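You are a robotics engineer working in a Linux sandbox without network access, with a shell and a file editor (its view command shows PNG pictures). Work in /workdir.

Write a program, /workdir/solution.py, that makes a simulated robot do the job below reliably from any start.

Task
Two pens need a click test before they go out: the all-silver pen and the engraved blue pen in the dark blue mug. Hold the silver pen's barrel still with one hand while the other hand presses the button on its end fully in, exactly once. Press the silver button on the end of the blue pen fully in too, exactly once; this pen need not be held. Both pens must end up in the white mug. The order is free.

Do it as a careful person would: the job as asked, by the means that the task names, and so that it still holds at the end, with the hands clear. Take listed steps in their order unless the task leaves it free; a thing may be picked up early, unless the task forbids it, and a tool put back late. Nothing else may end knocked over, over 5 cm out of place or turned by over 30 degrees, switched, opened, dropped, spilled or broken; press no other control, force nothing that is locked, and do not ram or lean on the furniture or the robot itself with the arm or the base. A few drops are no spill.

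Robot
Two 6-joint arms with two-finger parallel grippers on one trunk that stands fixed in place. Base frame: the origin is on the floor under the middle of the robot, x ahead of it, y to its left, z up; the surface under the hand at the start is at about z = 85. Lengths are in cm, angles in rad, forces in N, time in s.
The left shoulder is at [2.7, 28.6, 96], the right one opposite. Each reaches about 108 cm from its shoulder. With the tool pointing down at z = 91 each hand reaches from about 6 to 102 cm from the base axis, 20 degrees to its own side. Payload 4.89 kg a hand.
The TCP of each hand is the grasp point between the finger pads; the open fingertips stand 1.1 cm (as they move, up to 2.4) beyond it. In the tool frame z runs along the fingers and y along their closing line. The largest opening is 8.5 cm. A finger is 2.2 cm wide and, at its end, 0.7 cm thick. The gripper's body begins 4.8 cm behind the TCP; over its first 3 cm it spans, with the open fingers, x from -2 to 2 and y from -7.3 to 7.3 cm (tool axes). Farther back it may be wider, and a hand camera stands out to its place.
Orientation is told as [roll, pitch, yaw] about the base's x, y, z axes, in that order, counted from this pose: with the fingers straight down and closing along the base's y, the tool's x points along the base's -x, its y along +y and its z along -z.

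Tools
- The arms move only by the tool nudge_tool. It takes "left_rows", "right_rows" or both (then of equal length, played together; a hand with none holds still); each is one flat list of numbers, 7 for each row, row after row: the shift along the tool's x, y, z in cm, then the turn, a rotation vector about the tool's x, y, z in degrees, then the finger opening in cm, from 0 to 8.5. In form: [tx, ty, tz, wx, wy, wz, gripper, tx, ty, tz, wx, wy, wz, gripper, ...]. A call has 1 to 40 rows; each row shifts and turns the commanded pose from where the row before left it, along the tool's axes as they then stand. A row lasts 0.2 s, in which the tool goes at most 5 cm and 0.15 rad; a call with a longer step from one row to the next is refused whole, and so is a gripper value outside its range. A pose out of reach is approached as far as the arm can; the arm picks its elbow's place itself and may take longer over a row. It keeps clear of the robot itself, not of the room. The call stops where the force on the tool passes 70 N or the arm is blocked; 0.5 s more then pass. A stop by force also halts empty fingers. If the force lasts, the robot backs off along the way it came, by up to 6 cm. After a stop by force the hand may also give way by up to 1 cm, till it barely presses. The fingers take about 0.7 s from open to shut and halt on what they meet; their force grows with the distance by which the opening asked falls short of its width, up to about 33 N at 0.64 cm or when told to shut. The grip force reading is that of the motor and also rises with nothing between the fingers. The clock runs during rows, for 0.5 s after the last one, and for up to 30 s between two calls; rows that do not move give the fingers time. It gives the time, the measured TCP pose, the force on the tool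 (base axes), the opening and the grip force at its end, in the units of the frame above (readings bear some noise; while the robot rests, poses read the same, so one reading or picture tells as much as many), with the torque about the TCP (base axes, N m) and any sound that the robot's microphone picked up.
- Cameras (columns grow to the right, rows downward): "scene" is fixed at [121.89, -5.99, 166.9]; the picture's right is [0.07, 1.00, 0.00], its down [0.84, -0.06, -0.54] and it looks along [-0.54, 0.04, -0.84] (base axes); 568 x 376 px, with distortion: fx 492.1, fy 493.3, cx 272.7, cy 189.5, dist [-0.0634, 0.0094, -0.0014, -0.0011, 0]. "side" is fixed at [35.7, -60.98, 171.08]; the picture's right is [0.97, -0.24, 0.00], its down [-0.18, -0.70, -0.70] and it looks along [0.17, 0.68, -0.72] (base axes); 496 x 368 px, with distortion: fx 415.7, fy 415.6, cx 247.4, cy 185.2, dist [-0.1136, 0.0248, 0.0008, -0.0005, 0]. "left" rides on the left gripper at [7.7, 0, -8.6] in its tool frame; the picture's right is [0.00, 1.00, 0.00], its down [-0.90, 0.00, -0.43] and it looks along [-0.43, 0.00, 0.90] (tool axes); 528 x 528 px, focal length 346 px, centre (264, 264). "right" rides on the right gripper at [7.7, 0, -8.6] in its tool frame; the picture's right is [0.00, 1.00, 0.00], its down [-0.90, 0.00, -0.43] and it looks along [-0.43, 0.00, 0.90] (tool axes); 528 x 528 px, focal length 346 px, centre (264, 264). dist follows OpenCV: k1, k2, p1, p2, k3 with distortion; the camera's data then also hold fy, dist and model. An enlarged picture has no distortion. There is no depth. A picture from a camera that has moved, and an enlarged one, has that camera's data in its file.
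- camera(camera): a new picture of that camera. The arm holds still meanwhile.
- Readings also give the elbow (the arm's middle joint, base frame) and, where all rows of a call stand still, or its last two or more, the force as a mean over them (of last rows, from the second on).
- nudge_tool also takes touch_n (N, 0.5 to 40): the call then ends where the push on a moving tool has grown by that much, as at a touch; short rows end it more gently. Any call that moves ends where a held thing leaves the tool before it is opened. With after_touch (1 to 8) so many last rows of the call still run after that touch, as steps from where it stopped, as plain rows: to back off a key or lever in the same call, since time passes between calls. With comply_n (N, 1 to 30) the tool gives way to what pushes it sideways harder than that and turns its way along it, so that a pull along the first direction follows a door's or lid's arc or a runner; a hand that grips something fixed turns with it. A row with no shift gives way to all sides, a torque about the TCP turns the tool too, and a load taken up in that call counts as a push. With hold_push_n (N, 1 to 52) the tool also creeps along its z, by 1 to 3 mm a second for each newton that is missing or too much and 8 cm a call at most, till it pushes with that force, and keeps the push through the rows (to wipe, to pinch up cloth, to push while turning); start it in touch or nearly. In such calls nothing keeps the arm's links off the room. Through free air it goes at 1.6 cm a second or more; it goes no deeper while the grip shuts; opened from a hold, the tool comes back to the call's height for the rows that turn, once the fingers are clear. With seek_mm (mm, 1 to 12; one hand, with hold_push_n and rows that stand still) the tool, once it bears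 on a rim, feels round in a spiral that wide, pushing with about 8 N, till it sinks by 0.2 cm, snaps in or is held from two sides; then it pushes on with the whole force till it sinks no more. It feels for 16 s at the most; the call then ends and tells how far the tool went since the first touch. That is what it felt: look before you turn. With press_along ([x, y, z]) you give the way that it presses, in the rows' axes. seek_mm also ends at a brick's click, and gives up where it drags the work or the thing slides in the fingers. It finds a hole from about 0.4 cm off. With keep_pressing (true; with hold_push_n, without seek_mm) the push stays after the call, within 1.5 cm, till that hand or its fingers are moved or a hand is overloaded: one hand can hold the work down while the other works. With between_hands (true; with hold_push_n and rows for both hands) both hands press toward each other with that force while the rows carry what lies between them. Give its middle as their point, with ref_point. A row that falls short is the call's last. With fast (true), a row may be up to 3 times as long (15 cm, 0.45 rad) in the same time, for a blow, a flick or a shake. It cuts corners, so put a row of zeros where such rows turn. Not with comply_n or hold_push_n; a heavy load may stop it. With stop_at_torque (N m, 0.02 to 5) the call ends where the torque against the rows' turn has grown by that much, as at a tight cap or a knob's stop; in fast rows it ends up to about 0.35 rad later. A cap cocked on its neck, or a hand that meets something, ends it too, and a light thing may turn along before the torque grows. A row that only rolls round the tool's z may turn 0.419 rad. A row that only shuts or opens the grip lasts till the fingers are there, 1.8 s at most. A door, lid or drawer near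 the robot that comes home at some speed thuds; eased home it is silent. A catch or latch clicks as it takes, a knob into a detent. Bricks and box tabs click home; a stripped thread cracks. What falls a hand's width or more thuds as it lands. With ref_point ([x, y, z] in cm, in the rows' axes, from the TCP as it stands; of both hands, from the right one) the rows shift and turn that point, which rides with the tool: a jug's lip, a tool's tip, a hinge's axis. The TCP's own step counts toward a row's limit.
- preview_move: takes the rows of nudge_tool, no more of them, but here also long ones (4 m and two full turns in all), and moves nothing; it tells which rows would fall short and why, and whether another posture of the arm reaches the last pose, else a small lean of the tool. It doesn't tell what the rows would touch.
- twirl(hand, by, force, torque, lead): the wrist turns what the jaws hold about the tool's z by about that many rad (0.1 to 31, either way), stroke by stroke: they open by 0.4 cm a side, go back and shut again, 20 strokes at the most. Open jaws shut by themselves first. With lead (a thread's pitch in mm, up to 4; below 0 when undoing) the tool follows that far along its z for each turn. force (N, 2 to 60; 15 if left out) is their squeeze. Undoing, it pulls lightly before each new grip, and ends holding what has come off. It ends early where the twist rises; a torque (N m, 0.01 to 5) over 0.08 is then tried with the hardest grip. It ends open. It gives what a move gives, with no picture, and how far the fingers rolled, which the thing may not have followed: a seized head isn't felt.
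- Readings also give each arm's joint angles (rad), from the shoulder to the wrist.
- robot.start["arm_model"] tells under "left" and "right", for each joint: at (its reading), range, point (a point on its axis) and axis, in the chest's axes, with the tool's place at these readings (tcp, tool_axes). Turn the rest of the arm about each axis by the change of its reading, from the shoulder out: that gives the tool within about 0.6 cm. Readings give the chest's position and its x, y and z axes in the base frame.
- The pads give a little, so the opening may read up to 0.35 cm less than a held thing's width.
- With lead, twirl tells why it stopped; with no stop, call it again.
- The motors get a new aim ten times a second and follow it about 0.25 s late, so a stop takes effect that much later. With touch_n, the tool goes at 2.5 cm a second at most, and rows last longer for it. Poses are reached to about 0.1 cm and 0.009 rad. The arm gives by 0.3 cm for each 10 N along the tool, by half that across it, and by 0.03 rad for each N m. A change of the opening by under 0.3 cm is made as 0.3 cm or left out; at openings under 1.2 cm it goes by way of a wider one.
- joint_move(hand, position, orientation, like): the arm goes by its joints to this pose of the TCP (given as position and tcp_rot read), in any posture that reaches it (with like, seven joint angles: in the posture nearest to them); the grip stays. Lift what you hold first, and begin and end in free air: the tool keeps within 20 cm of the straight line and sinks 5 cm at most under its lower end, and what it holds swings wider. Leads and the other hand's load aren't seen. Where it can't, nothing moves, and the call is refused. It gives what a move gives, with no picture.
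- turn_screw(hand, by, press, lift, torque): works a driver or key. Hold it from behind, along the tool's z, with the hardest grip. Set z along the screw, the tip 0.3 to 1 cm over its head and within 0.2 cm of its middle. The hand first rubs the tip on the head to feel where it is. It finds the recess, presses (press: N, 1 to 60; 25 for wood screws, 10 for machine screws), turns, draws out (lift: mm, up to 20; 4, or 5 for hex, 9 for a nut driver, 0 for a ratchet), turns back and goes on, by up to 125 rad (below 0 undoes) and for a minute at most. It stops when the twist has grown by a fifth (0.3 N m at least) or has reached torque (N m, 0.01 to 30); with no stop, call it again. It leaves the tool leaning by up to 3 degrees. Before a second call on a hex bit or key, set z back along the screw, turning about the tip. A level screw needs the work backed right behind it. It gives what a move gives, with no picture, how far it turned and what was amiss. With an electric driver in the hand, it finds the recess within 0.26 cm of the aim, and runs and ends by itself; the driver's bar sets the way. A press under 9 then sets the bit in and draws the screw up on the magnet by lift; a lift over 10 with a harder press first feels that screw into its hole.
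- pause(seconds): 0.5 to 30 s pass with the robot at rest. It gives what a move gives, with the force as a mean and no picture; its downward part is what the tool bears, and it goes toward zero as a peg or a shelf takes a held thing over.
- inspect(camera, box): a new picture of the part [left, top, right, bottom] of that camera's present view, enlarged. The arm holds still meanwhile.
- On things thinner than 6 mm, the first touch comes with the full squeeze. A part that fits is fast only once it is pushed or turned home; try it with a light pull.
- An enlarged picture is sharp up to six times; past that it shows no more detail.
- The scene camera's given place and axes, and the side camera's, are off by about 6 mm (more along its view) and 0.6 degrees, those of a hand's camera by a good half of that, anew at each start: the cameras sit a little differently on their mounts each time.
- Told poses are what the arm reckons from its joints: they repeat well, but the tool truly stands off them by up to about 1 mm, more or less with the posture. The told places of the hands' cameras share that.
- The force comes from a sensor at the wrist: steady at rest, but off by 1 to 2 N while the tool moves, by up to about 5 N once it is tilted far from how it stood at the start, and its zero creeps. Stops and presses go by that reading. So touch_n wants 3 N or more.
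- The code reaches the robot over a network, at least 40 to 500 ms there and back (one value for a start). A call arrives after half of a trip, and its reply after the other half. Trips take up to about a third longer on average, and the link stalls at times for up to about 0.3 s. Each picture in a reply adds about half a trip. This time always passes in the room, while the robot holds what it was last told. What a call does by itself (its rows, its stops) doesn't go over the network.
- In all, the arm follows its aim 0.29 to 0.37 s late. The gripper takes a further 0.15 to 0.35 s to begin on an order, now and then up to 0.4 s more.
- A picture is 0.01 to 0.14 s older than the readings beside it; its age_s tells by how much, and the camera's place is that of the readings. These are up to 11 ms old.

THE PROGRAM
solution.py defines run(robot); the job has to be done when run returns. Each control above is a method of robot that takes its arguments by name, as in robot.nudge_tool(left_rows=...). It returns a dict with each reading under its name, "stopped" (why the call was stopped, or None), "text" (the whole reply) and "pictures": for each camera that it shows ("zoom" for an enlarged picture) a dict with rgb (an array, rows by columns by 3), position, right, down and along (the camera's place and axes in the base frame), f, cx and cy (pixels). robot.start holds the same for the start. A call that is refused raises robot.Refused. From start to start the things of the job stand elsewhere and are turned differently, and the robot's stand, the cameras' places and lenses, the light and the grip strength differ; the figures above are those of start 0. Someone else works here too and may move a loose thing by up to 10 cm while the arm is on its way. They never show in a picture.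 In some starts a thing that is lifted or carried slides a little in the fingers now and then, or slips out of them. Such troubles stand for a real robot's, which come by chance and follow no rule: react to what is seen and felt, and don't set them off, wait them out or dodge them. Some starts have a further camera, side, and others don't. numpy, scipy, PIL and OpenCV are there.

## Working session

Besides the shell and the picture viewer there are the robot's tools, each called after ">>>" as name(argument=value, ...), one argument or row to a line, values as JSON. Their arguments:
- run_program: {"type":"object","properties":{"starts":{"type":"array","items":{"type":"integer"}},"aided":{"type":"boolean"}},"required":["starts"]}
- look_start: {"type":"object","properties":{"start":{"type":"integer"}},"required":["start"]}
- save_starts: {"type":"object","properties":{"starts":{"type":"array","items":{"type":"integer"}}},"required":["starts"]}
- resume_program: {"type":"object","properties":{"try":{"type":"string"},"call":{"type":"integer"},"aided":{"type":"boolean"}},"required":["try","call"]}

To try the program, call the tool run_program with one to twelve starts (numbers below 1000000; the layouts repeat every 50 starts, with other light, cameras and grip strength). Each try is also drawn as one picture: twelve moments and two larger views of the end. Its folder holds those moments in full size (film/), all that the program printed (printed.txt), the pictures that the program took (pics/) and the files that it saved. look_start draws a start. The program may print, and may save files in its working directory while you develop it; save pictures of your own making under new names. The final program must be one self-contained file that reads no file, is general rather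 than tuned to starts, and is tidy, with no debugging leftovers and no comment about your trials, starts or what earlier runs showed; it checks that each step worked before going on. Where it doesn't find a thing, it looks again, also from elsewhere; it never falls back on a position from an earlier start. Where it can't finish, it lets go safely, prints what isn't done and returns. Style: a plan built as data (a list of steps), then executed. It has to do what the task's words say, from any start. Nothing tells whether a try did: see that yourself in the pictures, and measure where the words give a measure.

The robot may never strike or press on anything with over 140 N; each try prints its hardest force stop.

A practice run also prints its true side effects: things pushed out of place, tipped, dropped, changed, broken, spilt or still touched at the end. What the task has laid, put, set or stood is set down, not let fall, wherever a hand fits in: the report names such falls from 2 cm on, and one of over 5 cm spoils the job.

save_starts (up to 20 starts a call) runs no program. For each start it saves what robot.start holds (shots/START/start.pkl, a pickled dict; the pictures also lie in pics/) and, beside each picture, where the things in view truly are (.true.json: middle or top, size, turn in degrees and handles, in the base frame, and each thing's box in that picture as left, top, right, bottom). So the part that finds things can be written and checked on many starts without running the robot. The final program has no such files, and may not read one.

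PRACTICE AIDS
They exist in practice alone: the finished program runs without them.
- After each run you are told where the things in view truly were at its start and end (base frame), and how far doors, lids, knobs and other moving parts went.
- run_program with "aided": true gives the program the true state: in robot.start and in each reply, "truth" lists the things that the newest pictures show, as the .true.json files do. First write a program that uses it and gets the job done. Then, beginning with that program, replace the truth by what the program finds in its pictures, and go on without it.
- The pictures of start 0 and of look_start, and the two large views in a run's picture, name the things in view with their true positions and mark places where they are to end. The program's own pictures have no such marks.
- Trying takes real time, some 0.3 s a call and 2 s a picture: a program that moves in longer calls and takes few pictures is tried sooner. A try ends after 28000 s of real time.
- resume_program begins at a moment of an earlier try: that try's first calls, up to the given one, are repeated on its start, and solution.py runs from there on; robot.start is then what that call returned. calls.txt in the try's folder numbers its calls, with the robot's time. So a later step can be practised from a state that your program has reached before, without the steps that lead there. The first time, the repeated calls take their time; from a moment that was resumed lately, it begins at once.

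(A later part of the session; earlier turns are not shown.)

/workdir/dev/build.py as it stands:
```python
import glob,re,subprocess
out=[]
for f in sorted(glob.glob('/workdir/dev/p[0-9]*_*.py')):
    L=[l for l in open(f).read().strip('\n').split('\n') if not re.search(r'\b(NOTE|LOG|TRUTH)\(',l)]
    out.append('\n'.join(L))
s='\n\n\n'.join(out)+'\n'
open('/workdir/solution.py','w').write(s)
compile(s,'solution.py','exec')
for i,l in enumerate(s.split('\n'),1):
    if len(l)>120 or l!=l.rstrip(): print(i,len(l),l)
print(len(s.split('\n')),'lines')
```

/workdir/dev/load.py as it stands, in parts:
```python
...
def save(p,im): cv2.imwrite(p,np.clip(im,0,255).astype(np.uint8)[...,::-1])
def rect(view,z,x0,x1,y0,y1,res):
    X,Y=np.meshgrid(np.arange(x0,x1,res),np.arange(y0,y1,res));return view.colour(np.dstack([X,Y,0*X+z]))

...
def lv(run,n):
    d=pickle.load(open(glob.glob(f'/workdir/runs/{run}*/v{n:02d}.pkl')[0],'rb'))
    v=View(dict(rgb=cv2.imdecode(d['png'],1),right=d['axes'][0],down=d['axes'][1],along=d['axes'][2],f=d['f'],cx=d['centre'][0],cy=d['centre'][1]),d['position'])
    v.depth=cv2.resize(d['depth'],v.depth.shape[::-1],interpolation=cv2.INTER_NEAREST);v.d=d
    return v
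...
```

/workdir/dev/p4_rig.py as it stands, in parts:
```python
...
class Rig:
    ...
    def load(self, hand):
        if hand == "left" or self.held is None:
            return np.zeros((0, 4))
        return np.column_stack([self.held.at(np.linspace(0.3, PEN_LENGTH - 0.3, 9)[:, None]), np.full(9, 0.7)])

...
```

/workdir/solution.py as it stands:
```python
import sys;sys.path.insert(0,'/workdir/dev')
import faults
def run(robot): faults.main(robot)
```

```bash
cd /workdir/runs; grep -v '^   [rl] t\|^push\|^mug' 022_start3/log.txt | sed -n '/FAULT drop/,$p' | head -12 | cut -c1-170; for s in 12 16; do echo; grep -v '^   [rl] t\|^push\|^mug\|^lying\|VIEW' 022_start$s/log.txt | sed -n '/STEP put the silver/,$p' | head -34 | cut -c1-170; grep VIEW 022_start$s/log.txt | tail -14 | cut -c1-16 | tr '\n' ' '; done
```

```text
FAULT drop Pen([78.69, -10.86, 107.35],[0.722, -0.669, -0.175],None)
   TROUBLE 1 ('the pen has slipped out of the fingers',)
Could not put the blue pen in the white mug this time: the pen has slipped out of the fingers
STEP put the blue pen in the white mug
   VIEW 14 right [76.05, -16.82, 114.01] [0.25, 0.05, -0.97] f 346
lying Pen([81.28, -23.22, 85.5],[1.0, -0.003, 0.0],None) 0.784 0.801 -0.657 True
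lying Pen([81.28, -23.22, 85.5],[1.0, -0.004, 0.0],None) 0.782 0.801 -0.658 True
lying Pen([94.98, -23.11, 85.5],[-1.0, 0.016, 0.0],None) 0.871 0.667 0.156 True
lying Pen([98.64, -6.85, 85.5],[-0.993, -0.121, 0.0],None) 0.907 0.619 1.805 False
lying Pen([97.97, -11.03, 85.5],[-0.967, 0.253, 0.0],None) 0.866 0.608 2.042 True
lying Pen([97.97, -11.03, 85.5],[-0.968, 0.253, 0.0],None) 0.866 0.607 2.049 True
lying Pen([102.58, -3.28, 85.5],[-0.999, -0.043, 0.0],None) 0.310 0.613 -1.539 False

STEP put the silver pen in the white mug
held Pen([42.91, -4.9, 113.82],[-0.144, -0.237, -0.961],None) [0.698,0.716,0.697,0.716,0.697,0.421]
slid [-0.3, 0.08, 0.14] [-0.0, 0.02, 0.02]
   TRUTH silver centre err [0.04, 0.15, -0.29] button err [0.03, -0.03, -0.21] along 0.208 tilt err 1.109
insertion 3.625 3.014 104.961
stays 0.209
bottom 0.297
   TRUTH silver centre err [-0.04, 0.29, -0.22] button err [0.03, 0.08, -0.21] along 0.217 tilt err 1.303
refined mug [-0.0, 0.05] 0.385
standing white Pen([44.04, -4.98, 96.92],[-0.457, -0.334, -0.825],white) 0.514
kind 2.786
standing white Pen([36.48, -6.32, 97.26],[0.458, -0.295, -0.839],white) 0.249
refined mug [-0.34, 0.16] 0.365
standing white Pen([44.33, -4.84, 96.79],[-0.474, -0.351, -0.808],white) 0.386
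kind 2.467
standing white Pen([41.6, -3.93, 98.73],[-0.256, -0.222, -0.941],white) 0.248
   TRUTH blue centre err [-0.35, 0.05, -0.18] button err [-0.12, -0.06, -0.13] along 0.183 tilt err 0.477
   TROUBLE 1 ('the silver pen is not to be seen in the white mug',)
Could not put the silver pen in the white mug this time: the silver pen is not to be seen in the white mug
STEP put the silver pen in the white mug
refined mug [-0.08, 0.02] 0.297
standing white Pen([36.28, -6.67, 96.93],[0.514, -0.285, -0.809],white) 0.442
kind 0.835
   TRUTH silver centre err [-0.01, -0.37, -0.06] button err [-0.03, 0.08, -0.11] along 0.057 tilt err 2.083
STEP see that both pens stand in the white mug
STEP take the hands clear
Both pens stand in the white mug; 2 clicks were heard.
   VIEW 31 left     VIEW 32 left     VIEW 33 left     VIEW 34 left     VIEW 35 left     VIEW 36 left     VIEW 37 left     VIEW 38 left     VIEW 39 left     VIEW 40 left     VIEW 41 right    VIEW 42 right    VIEW 43 right    VIEW 44 right 
STEP put the silver pen in the white mug
held Pen([57.6, -37.73, 114.76],[-0.254, -0.109, -0.961],None) [0.477,0.457,0.478,0.457,0.478,0.373]
slid [0.42, 0.0, -0.24] [-0.0, -0.01, 0.02]
   TRUTH silver centre err [0.12, -0.04, 0.04] button err [-0.14, -0.09, 0.13] along -0.076 tilt err 0.194
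insertion 4.601 2.825 74.758
stays 0.311
bottom -0.073
   TRUTH silver centre err [0.06, 0.0, 0.14] button err [-0.01, -0.19, 0.15] along -0.138 tilt err 0.209
refined mug [-0.01, -0.04] 0.416
standing white Pen([57.43, -36.32, 98.17],[-0.353, -0.261, -0.898],white) 0.404
kind 2.308
standing white Pen([51.4, -35.71, 97.1],[0.233, -0.516, -0.825],white) 0.277
refined mug [0.03, -0.05] 0.380
standing white Pen([57.62, -36.4, 97.9],[-0.404, -0.249, -0.88],white) 0.399
kind 2.139
standing white Pen([53.68, -36.14, 98.82],[-0.206, -0.102, -0.973],white) 0.214
   TRUTH blue centre err [0.22, 0.15, 0.02] button err [-0.06, -0.06, 0.17] along -0.116 tilt err 1.754
   TROUBLE 1 ('the silver pen is not to be seen in the white mug',)
Could not put the silver pen in the white mug this time: the silver pen is not to be seen in the white mug
STEP put the silver pen in the white mug
refined mug [0.11, -0.09] 0.310
standing white Pen([57.58, -36.42, 98.02],[-0.387, -0.257, -0.886],white) 0.408
kind 2.410
standing white Pen([50.96, -35.8, 97.05],[0.308, -0.467, -0.829],white) 0.331
kind 0.938
   TRUTH silver centre err [-0.06, -0.06, -0.09] button err [0.03, -0.16, -0.01] along 0.091 tilt err 1.733
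STEP see that both pens stand in the white mug
STEP take the hands clear
Both pens stand in the white mug; 2 clicks were heard.
   VIEW 31 left     VIEW 32 left     VIEW 33 left     VIEW 34 left     VIEW 35 left     VIEW 36 left     VIEW 37 left     VIEW 38 left     VIEW 39 left     VIEW 40 left     VIEW 41 right    VIEW 42 right    VIEW 43 right    VIEW 44 right 
```

```bash
cd /workdir/dev; python - <<'E'
exec(open('/workdir/dev/load.py').read())
L=[('022_start12',34),('022_start12',36),('022_start12',38),('022_start12',40),('022_start16',34),('022_start16',36),('022_start16',38)]
ims=[cv2.resize(255*(lv(r,n).rgb/255)**.9,(400,400),interpolation=cv2.INTER_AREA) for r,n in L]
v=lv('022_start3',14);ims.append(255*(rect(v,85.5,66,86,-14,6,.05)/255)**.8)
save('/workdir/v/f.png',np.vstack([np.hstack(ims[:4]),np.hstack(ims[4:])]))
E
```

```text
(no output)
```

View /workdir/v/f.png

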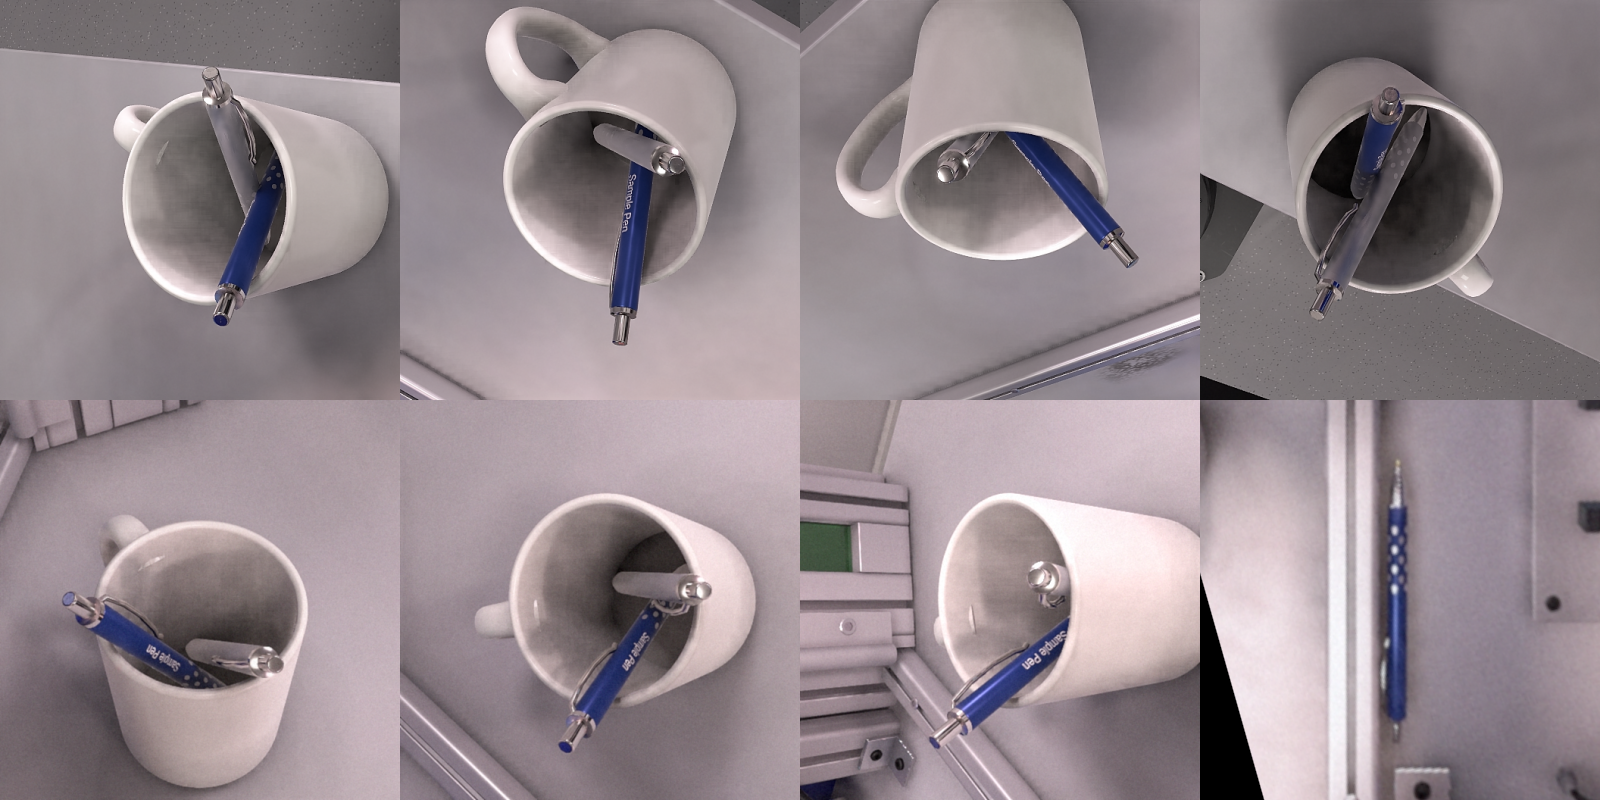

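```bash
cd /workdir/dev; ls; wc -l p*.py; python build.py; wc -l ../solution.py
```

```text
__pycache__
aid.py
build.py
built1.py
dbg.py
drv.py
ev.py
faults.json
faults.py
geo.py
kin.py
load.py
m1.py
m2.py
m3.py
m4.py
m5.py
m6.py
m7.py
mock.py
mont.py
o1.txt
o2.txt
p0_head.py
p1_kin.py
p2_room.py
p3_view.py
p4_rig.py
p5_find.py
p6_job.py
sol_dev.py
t1.py
t10.py
t11.py
t12.py
t13.py
t14.py
t2.py
t3.py
t4.py
t5.py
t6.py
t7.py
t8.py
t9.py
   18 p0_head.py
  140 p1_kin.py
  158 p2_room.py
  161 p3_view.py
  236 p4_rig.py
  325 p5_find.py
  544 p6_job.py
 1582 total
988 122     guesses = np.array([guess for guess, _ in best_of(lambda rows, _: streak(rows), trials, [0.25, 0.25, 0.03], 0, 0, 7)])
1566 lines
1565 ../solution.py
```

```bash
cd /workdir; sed -n 1,480p solution.py
```

```text
"""Click test of two pens.

The hand cameras find the laser cell, the mugs and the pens by fitting their outlines. The blue pen is clicked where
it stands in its mug, the silver pen while the right hand holds it; each is then stood in the white mug. Lengths are
in cm. PLAN, at the end, lists the steps; each checks its own result and is tried again after trouble.
"""
from collections import namedtuple
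from contextlib import contextmanager
from copy import copy
from typing import NamedTuple

import cv2
import numpy as np
from scipy import ndimage
from scipy.sparse.csgraph import dijkstra
from scipy.spatial.transform import Rotation


# ---------------------------------------------------------------- geometry and arm model

UP = np.array([0.0, 0.0, 1.0])
DOWNWARD = np.diag([-1.0, 1.0, -1.0])
OTHER = {"left": "right", "right": "left"}
MIRROR = {"right": np.ones(3), "left": np.array([1.0, -1.0, 1.0])}
BASE = np.array([6.0, -42.0, 96.0])
UPPER, FORE, SIDE, LINK, TOOL = 42.5, 39.2, 13.4, 10.0, 24.2
JOINT_LOW = np.array([-1.2, -1.0, 0.22, -0.9, 0.35, -2.93])
JOINT_HIGH = np.array([1.5, 1.8, 2.65, 4.6, 2.75, 2.93])
FINGER_TIP, FINGER_HALF, FINGER_THICK = 2.4, 1.1, 0.7
WIDE = 8.5
ARM_BALLS, OWN_BALLS = 21, 15


def unit(v):
    v = np.asarray(v, float)
    return v / np.linalg.norm(v, axis=-1, keepdims=True)


def dot(a, b):
    return (np.asarray(a, float) * b).sum(-1, keepdims=True)


def apart(a, b):
    return np.linalg.norm(np.subtract(a, b), axis=-1)


def heading(turn, dip=0.0):
    """Unit vectors from compass angles and dips under the horizon, in degrees."""
    t, d = np.broadcast_arrays(np.radians(turn), np.radians(dip))
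    return np.stack([np.cos(t) * np.cos(d), np.sin(t) * np.cos(d), -np.sin(d)], axis=-1)


def compass(v):
    return np.degrees(np.arctan2(v[1], v[0]))


def aim(z, x_hint):
    """Axes (columns) with z as given and x toward the hint; for a tool, the fingers and the camera's side."""
    z = unit(z)
    x = unit(x_hint - z * dot(x_hint, z))
    return np.stack(np.broadcast_arrays(x, np.cross(z, x), z), axis=-1)


def grid(*ranges):
    return np.stack(np.meshgrid(*ranges, indexing="ij"), axis=-1).reshape(-1, len(ranges))


def rolled(axes, degrees):
    """Axes turned about their own z."""
    return axes @ Rotation.from_rotvec(np.radians(degrees)[..., None] * UP).as_matrix()


def chain(q):
    """Side axis, elbow, wrist, wrist link, TCP and tool axes of the right arm, for rows of joint angles."""
    q = np.atleast_2d(q).T[..., None]
    out = np.hstack([np.cos(q[0]), np.sin(q[0]), 0 * q[0]])
    side = np.cross(UP, out)
    pitch = q[1] + q[2]
    elbow = BASE + UPPER * (out * np.sin(q[1]) + UP * np.cos(q[1]))
    wrist = elbow + FORE * (out * np.sin(pitch) + UP * np.cos(pitch))
    link = out * np.cos(pitch - q[3]) - UP * np.sin(pitch - q[3])
    z = side * np.cos(q[4]) - np.cross(link, side) * np.sin(q[4])
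    x = -link * np.cos(q[5]) - np.cross(z, link) * np.sin(q[5])
    tcp = wrist + SIDE * side + LINK * link + TOOL * z
    return side, elbow, wrist, link, tcp, np.stack([x, np.cross(z, x), z], axis=-1)


def forward(hand, q):
    m = MIRROR[hand]
    tcp, axes = chain(q)[4:]
    return tcp * m, axes * np.outer(m, m)


def inverse(hand, places, axes):
    """Elbow-up joint angles for rows of poses; a row is NaN where the pose is out of reach."""
    m = MIRROR[hand]
    axes = np.reshape(axes, (-1, 3, 3)) * np.outer(m, m)
    x, z = axes[..., 0], axes[..., 2]
    c = np.atleast_2d(places) * m - TOOL * z - BASE
    with np.errstate(invalid="ignore", divide="ignore"):
        pan = np.arctan2(c[:, 1], c[:, 0]) - np.arcsin(SIDE / np.hypot(c[:, 0], c[:, 1]))
        out = np.column_stack([np.cos(pan), np.sin(pan), 0 * pan])
        side = np.cross(UP, out)
        link = unit(np.cross(z, side))
        wrist = c - LINK * link
        far, high = (wrist * out).sum(1), wrist[:, 2]
        bend = np.arccos((far ** 2 + high ** 2 - UPPER ** 2 - FORE ** 2) / (2 * UPPER * FORE))
        lift = np.arctan2(far, high) - np.arctan2(FORE * np.sin(bend), UPPER + FORE * np.cos(bend))
        nod = lift + bend + np.pi / 2 - np.arctan2((link * out).sum(1), link[:, 2])
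        roll = np.arctan2(-(x * np.cross(z, link)).sum(1), -(x * link).sum(1))
        q = np.column_stack([pan, lift, bend, (nod + 1.4) % (2 * np.pi) - 1.4, np.arccos((z * side).sum(1)), roll])
    q[~((q > JOINT_LOW) & (q < JOINT_HIGH)).all(1)] = np.nan
    return q


def fingertip(opening):
    return FINGER_TIP - 1.3 * (opening / WIDE) ** 2


def hand_balls(opening):
    """Balls (x, y, z, radius) that cover the wrist, camera and gripper; the last four are the fingers."""
    half = opening / 2
    balls = [(0, 0, z, 4.8) for z in (-26.5, -22, -18)] + [(0, 0, z, 4.2) for z in (-14.5, -11)]
    balls += [(0, 0, -7, 2.9), (8.3, 0, -10, 2.6), (5, 0, -11, 2.0)]
    for s in (-1, 1):
        balls += [(0, s * (3.6 + half * 0.45), -6, 2.2), (0, s * (2.0 + half * 0.8), -3, 1.8)]
    balls += [(0, s * (half + 0.4), fingertip(opening) - z, 1.1) for s in (-1, 1) for z in (3, 1.1)]
    return np.array(balls, float)


def snug_balls(opening):
    """The hand's balls with a closer fit round the fingers, to tell what they hide from a camera."""
    pads = grid((-0.7, 0, 0.7), (opening / 2 + 0.45,), fingertip(opening) - np.arange(0.4, 3.7, 0.6), (0.5,))
    links = grid((0,), (opening / 2 + 0.9,), fingertip(opening) - np.arange(1.2, 5, 0.9), (0.8,))
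    return np.vstack([hand_balls(opening)[:-4], pads, links, pads * [1, -1, 1, 1], links * [1, -1, 1, 1]])


def arm_balls(hand, q, tool_balls):
    """Centres (pose, ball, xyz) and radii of balls that cover the arm and the given balls of its tool."""
    side, elbow, wrist, link, tcp, axes = chain(q)
    m = MIRROR[hand]
    parts = [(BASE + 13.8 * side + t * (elbow - BASE), 6.4) for t in np.linspace(0.2, 1, 6)]
    parts += [(elbow + d * side, 6.6) for d in (1.5, 8, 16)]
    parts += [(elbow + 0.7 * side + t * (wrist - elbow), 4.6) for t in np.linspace(0.15, 0.9, 8)]
    parts += [(wrist + d * side, 5.0) for d in (-2, 5)] + [(wrist + SIDE * side + d * link, 5.0) for d in (-2.5, 3)]
    tool = tcp[:, None] + np.einsum("nij,bj->nbi", axes, tool_balls[:, :3] * m)
    centres = np.concatenate([np.stack([c for c, _ in parts], axis=1), tool], axis=1)
    return centres * m, np.concatenate([[r for _, r in parts], tool_balls[:, 3]])


def rows_through(places, axes, opening):
    """Rows for nudge_tool that lead through these poses, starting from the first."""
    back = np.transpose(axes[:-1], (0, 2, 1))
    shifts = np.einsum("nij,nj->ni", back, np.diff(places, axis=0))
    turns = np.degrees(Rotation.from_matrix(back @ axes[1:]).as_rotvec())
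    return np.column_stack([shifts, turns, np.full(len(shifts), opening)])


# ---------------------------------------------------------------- the room and paths through it

BENCH = 85.0
LAMP_HEIGHT = 1.9
Mug = namedtuple("Mug", "outer inner height base bottom")
MUGS = {"white": Mug(3.95, 3.57, 9.45, 3.95, 0.75), "blue": Mug(4.05, 3.65, 10.4, 3.55, 0.55)}
HANDLE = 3.9
PEN_LENGTH, PEN_RADIUS, BUTTON = 13.75, 0.5, 1.05
# Fixed parts of the laser cell as boxes (low corner, high corner), from the spot on the bench under its red lamp.
FURNITURE = np.array([
    [(-49, -69.5, -6), (60.5, 99.5, 0)],            # bench
    [(-17.5, -58.5, 0), (-13.5, 11.5, 2)],          # sill
    [(-22, 10.5, 0), (-12.5, 15.5, 120)],           # left door post
    [(-22.5, 5.5, 33), (-13.5, 11.5, 55)],          # door switch
    [(-13.5, 3.5, 0), (-1.5, 13.5, 120)],           # left corner post
    [(-1.5, 3.5, 26), (22.5, 10.5, 120)],           # side hatch
    [(15.5, 3, 0), (60.5, 13.5, 120)],              # left wall
    [(-27.5, -73.5, 0), (-20.5, -61.5, 95)],        # open door, outer part
    [(-22.5, -69.5, 0), (-12.5, -56.5, 95)],        # open door, hinge part
    [(-13.5, -63.5, 0), (60.5, -55, 95)],           # right wall
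    [(-12, -56.5, 43.5), (40.5, -6.5, 70)],         # beams and laser head
    [(-12.5, -56.5, 37), (7.5, -53.5, 60)],         # beam bracket
    [(-24.5, -35.5, 60), (-14.5, 11.5, 120)],       # raised front door
    [(-6.5, -55.5, 0), (5.5, -41.5, 8)],            # hoses
    [(6.5, -48.5, 0), (29.5, -38, 5)],              # rail
    [(-5, -18.6, 0), (-1.5, -11.3, 2.8)],           # rests on the pen fixture
    [(-4.5, -2.5, 0), (2, 2.5, 4.5)],               # lamp
    [(-23.5, 15.5, 0), (-2.5, 99.5, 4)],            # pen tray and desk things
    [(0.5, 15.5, 0), (25.5, 66.5, 36)],             # control box
    [(-7.3, -23.7, 0), (0.6, -6.4, 0.7)],           # pen fixture
    [(17.6, -24, 0), (33.5, 1.5, 2.4)],             # tooling block
], float)
PLATFORMS = FURNITURE[-2:]
MAST = np.array([[(-9, -7, 70), (9, 7, 150)], [(-10, -11, 145), (13, 11, 175)], [(-12, -56, 60), (18, 56, 81)]], float)
UNEXPLORED = np.array([[(24, -200, 0), (200, 200, BENCH + 13)], [(52, -200, 0), (200, 200, 300)]], float)


def box_gaps(points, boxes):
    d = np.abs(points[..., None, :] - boxes.mean(1)) - (boxes[:, 1] - boxes[:, 0]) / 2
    return (np.linalg.norm(np.maximum(d, 0), axis=-1) + np.minimum(d.max(-1), 0)).min(-1)


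def ball_gaps(centres, radii, others, other_radii):
    """Gap (pose, ball) from each ball to the nearest of the others."""
    return (np.linalg.norm(centres[:, :, None] - others[:, None], axis=-1) - other_radii).min(-1) - radii


def can_gaps(points, foot, radius, height):
    out = np.linalg.norm(points[..., :2] - foot[:2], axis=-1) - radius
    over = points[..., 2] - foot[2] - height
    return np.hypot(np.maximum(out, 0), np.maximum(over, 0)) + np.minimum(np.maximum(out, over), 0)


def wall_gaps(points, name, foot):
    """Distance of each point from a mug's wall."""
    outer, inner, height = MUGS[name][:3]
    out = np.abs(np.linalg.norm(points[..., :2] - foot[:2], axis=-1) - (outer + inner) / 2) - (outer - inner) / 2
    return np.hypot(np.maximum(out, 0), np.maximum(points[..., 2] - foot[2] - height, 0))


class Pen(NamedTuple):
    """The end of a pen's button, the way from there toward its tip, and the mug that it stands in."""
    end: np.ndarray
    way: np.ndarray
    mug: str = None

    def at(self, distance):
        return self.end + distance * self.way

    def moved(self, place, axes):
        """This pen, told in a tool's frame, in the base frame."""
        return Pen(place + axes @ self.end, axes @ self.way)

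    def seen_from(self, place, axes):
        return Pen((self.end - place) @ axes, self.way @ axes)

    def gaps(self, points):
        along = np.clip((points - self.end) @ self.way, 0, PEN_LENGTH)
        return np.linalg.norm(points - self.at(along[..., None]), axis=-1) - PEN_RADIUS


class Room:
    """What the arms must keep clear of: the furniture, once the cell is found, and the mugs."""

    def __init__(self):
        self.origin = None
        self.axes = np.eye(3)
        self.mugs = {}
        self.filled = {"blue"}

    def local(self, points):
        return (points - self.origin) @ self.axes

    def world(self, points):
        return np.asarray(points, float) @ self.axes.T + self.origin

    def ground(self, spots):
        """Height of what a pen would lie on at these spots (x, y)."""
        spots = ((spots - self.origin[:2]) @ self.axes[:2, :2])[:, None]
        over = ((spots > PLATFORMS[:, 0, :2]) & (spots < PLATFORMS[:, 1, :2])).all(-1)
        return BENCH + (over * PLATFORMS[:, 1, 2]).max(-1)

    def gaps(self, points, close=False, handle=HANDLE):
        """Distance of each point from the nearest obstacle.

        A mug counts with a ring that its handle may fill and, unless close, with the pens that it holds."""
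        gaps = box_gaps(points, MAST)
        if self.origin is None:
            return np.minimum(gaps, box_gaps(points, UNEXPLORED))
        gaps = np.minimum(gaps, box_gaps(self.local(points), FURNITURE))
        for name, foot in self.mugs.items():
            outer, _, height = MUGS[name][:3]
            pens = name in self.filled and not close
            gaps = np.minimum(gaps, can_gaps(points, foot, outer + 1.5 * pens, height + 3 * pens))
            gaps = np.minimum(gaps, can_gaps(points, foot, outer + handle, height - 1.2))
        return gaps


def joint_distance(a, b):
    return np.linalg.norm((a - b) * [3, 3, 2, 1.2, 1.2, 0.6], axis=-1)


def find_route(clearance, start, goal, margin, hints):
    """Joint-space corners of a short path that keeps the margin (a lazy roadmap with these hints), or None."""
    ends = np.array([start, goal])
    at_ends = clearance(ends) - 0.3

    def spare(q):
        return clearance(q) - np.minimum(margin, (at_ends + 4 * joint_distance(q[:, None], ends)).min(1))

    def free(a, b):
        return spare(np.linspace(a, b, int(joint_distance(a, b) / 0.07) + 2)).min() >= 0

    if free(start, goal):
        return [start, goal]
    rng = np.random.default_rng(0)
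    for spread in (0.15, 0.3, 0.5):
        mix = np.clip(rng.uniform(-0.2, 1.2, (500, 1)), 0, 1)
        nodes = np.clip(start + mix * (goal - start) + rng.normal(0, spread, (500, 6)), JOINT_LOW, JOINT_HIGH)
        nodes = np.vstack([hints, nodes])
        nodes = np.vstack([ends, nodes[spare(nodes) > 0.2][:120]])
        cost = joint_distance(nodes[:, None], nodes) + 0.15
        checked = set()
        for _ in range(250):
            before = dijkstra(cost, indices=0, return_predecessors=True)[1]
            if before[1] < 0:
                break
            path = [1]
            while path[-1] != 0:
                path.append(before[path[-1]])
            for a, b in zip(path, path[1:]):
                if (a, b) not in checked and not free(nodes[a], nodes[b]):
                    cost[a, b] = cost[b, a] = 0
                    break
                checked.add((a, b))
            else:
                return list(nodes[path[::-1]])
    return None


# ---------------------------------------------------------------- pictures

MOUNT = np.array([7.7, 0.0, -8.6])
GAZE = np.array([-0.43, 0.0, 0.903])


class View:
    """One picture of a hand camera, in which outlines of known shapes can be scored."""

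    def __init__(self, picture, position, robot_balls=(np.zeros((0, 3)), np.zeros(0))):
        self.rgb = np.asarray(picture["rgb"], np.float32)
        self.position = position
        self.axes = np.array([picture["right"], picture["down"], picture["along"]], float)
        self.f, self.centre = picture["f"], np.array([picture["cx"], picture["cy"]])
        self.depth = self.depth_to(*robot_balls)
        self.tensors = {}

    def depth_to(self, centres, radii):
        """How far each pixel sees before it meets one of these balls."""
        height, width = self.rgb.shape[:2]
        v, u = np.mgrid[2:height:4, 2:width:4]
        centres = centres - self.position
        distance = np.linalg.norm(centres, axis=1)
        around = distance > radii + 0.5
        hit = self.rays(np.stack([u, v], axis=-1)) @ centres[around].T > np.sqrt((distance ** 2 - radii ** 2)[around])
        depth = np.where(hit, distance[around], 999).min(-1, initial=999).astype(np.float32)
        return cv2.resize(depth, (width, height), interpolation=cv2.INTER_NEAREST)

    def without(self, pen):
        """This view with a pen blanked out."""
        view = copy(self)
        blank = self.depth_to(pen.at(np.linspace(0.2, 12.5, 50)[:, None]), np.full(50, 0.62)) < 999
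        view.depth, view.tensors = np.where(blank, 0, self.depth), {}
        return view

    def changes(self, before, offset):
        """What has changed since an earlier view from the same place, as seen from that place plus an offset."""
        view = copy(self)
        view.rgb = 120 * (self.rgb + 20) / (before.rgb + 20) - 20
        view.position, view.depth, view.tensors = self.position + offset, np.minimum(self.depth, before.depth), {}
        return view

    def rays(self, pixels):
        flat = (np.asarray(pixels, float) - self.centre) / self.f
        return unit(flat @ self.axes[:2] + self.axes[2])

    def on_level(self, pixels, z):
        rays = self.rays(pixels)
        return self.position + rays * (z - self.position[2]) / rays[..., 2:]

    def project(self, points):
        local = (points - self.position) @ self.axes.T
        return local[..., :2] * self.f / np.maximum(local[..., 2:], 1e-3) + self.centre

    @staticmethod
    def sample(image, pixels):
        flat = np.clip(pixels.reshape(-1, 2) - 0.5, -9, 9000).astype(np.float32)
        padded = np.resize(flat, (len(flat) // 1024 + 1, 1024, 2))
        values = cv2.remap(image, padded, None, cv2.INTER_LINEAR)
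        return values.reshape(-1, *image.shape[2:])[:len(flat)].reshape(pixels.shape[:-1] + image.shape[2:])

    def colour(self, points):
        return self.sample(self.rgb, self.project(points))

    def shows(self, points):
        return self.sample(self.depth, self.project(points)) > np.linalg.norm(points - self.position, axis=-1)

    def tensor(self, points, slack):
        """Edge strength (0 to 1) by doubled direction, and the free depth, blurred by slack cm at the points."""
        distance = np.linalg.norm(points.reshape(-1, 3)[::37].mean(0) - self.position)
        blur = 1.4 ** np.round(np.log(max(slack * self.f / distance, 0.9)) / np.log(1.4))
        if blur not in self.tensors:
            image = cv2.GaussianBlur(np.log(self.rgb + 20), (0, 0), blur)
            gx, gy = (cv2.Sobel(image, cv2.CV_32F, *d, scale=blur / 8) for d in ((1, 0), (0, 1)))
            xx, yy, xy = (gx * gx).mean(2), (gy * gy).mean(2), (gx * gy).mean(2)
            size = np.sqrt(xx + yy) + 1e-6
            nearby = cv2.dilate(size, np.ones((2 * int(blur + 0.5) + 1,) * 2))
            scale = 1 / (size * (nearby + 0.015 + 2 * np.median(size)))
            self.tensors[blur] = np.dstack([(xx - yy) * scale, 2 * xy * scale, self.depth]).astype(np.float32)
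        return self.tensors[blur]

    def edges(self, points, tangents, slack):
        """How well edges run through the points along the tangents (within slack cm), and which points show."""
        pixels = self.project(points)
        way = self.project(points + 0.05 * tangents) - pixels
        dx, dy = way[..., 0], way[..., 1]
        t = self.sample(self.tensor(points, slack), pixels)
        support = (t[..., 0] * (dy * dy - dx * dx) - 2 * t[..., 1] * dx * dy) / (dx * dx + dy * dy + 1e-9)
        return support, t[..., 2] ** 2 > ((points - self.position) ** 2).sum(-1)


def match(views, outline, slack):
    """Mean edge support, per guess, of outline(view) = (points, tangents, weights, in sight).

    Neighbouring points form pairs that count most when both have support. An edge at a point of negative weight
    counts against the guess. Parts out of sight count as a quarter of their weight without support."""
    support = weight = 0.0
    for view in views:
        points, tangents, weights, in_sight = outline(view)
        edges, free = view.edges(points, tangents, slack)
        free = free & in_sight
        partner = np.arange(edges.shape[-1]) ^ 1
        edges = np.where(free[:, partner], edges + 0.5 * np.minimum(edges[:, partner] - edges, 0), edges)
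        support = support + (np.where(weights < 0, np.maximum(edges, 0), edges) * free * weights).sum(-1)
        weight = weight + ((0.75 * free + 0.25) * np.maximum(weights, 0)).sum(-1)
    return support / (weight + 1e-6)


def climb(score, guess, spread, slack, finest):
    """Improves a guess by clouds of trials that shrink onto the best; score(trials, slack) rates them.

    Gives the guess and its rating."""
    rng = np.random.default_rng(0)
    guess, cloud = np.asarray(guess, float), np.diag(np.square(spread))
    for shrink in 0.85 ** np.arange(16):
        trials = guess + rng.normal(size=(70 * len(guess), len(guess))) @ np.linalg.cholesky(cloud).T
        trials[0] = guess
        best = trials[np.argsort(-score(trials, max(finest, slack * shrink)))[:4 * len(guess)]]
        cloud = 0.4 * cloud + 0.6 * (best - guess).T @ (best - guess) / len(best)
        guess = best[:5].mean(0)
    return guess, float(score(guess[None], finest)[0])


def best_of(score, trials, spread, slack, finest, count=5):
    """Rates all trials coarsely and refines the best few that lie apart. Gives (guess, rating), best first."""
    ratings = np.concatenate([score(part, slack) for part in np.array_split(trials, len(trials) // 4000 + 1)])
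    found = []
    while len(found) < count and ratings.max() > -1:
        top = trials[np.argmax(ratings)]
        ratings[(np.abs(trials - top) <= 4 * np.asarray(spread)).all(1)] = -1
        found.append(climb(score, top, spread, slack, finest))
    return sorted(found, key=lambda pair: -pair[1])


def segments(pairs, spacing):
    """Points and tangents along straight edges."""
    points, tangents = [], []
    for a, b in np.asarray(pairs, float):
        count = 2 * max(1, int(np.linalg.norm(b - a) / spacing / 2))
        points += list(a + (b - a) * (np.arange(count)[:, None] + 0.5) / count)
        tangents += [unit(b - a)] * count
    return np.array(points), np.array(tangents)


def camera_mount(picture, axes, opening):
    """Where a hand camera really sits in the tool frame, from where the pads of its open fingers show."""
    near, far, root, pairs = FINGER_HALF, -1.0, -2.62, []
    for side in (-1, 1):
        pad, inner, outer = side * (opening / 2 + np.array([-0.015, 0.205, 0.685]))
        pairs += [((near, y, root), (near, y, 0.8)) for y in (inner, outer)]
        pairs += [((x, inner, z), (x, outer, z)) for x, z in ((near, root), (near, 0.8), (0.71, root))] * 3
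        pairs += [((far, pad, root), (far, pad, 0.7)), ((-0.6, pad, 1.08), (0.7, pad, 1.08))]
    points, tangents = segments(pairs, 0.3)
    view = View(picture, np.zeros(3))

    def score(mounts, slack):
        moved = (points - mounts[:, None]) @ axes.T
        return match([view], lambda _: (moved, tangents @ axes.T, 1.0, True), slack)

    trials = MOUNT + grid(*[np.arange(-1.05, 1.1, 0.15)] * 3)
    return best_of(score, trials, [0.12] * 3, 0.1, 0.03, 2)[0]
```

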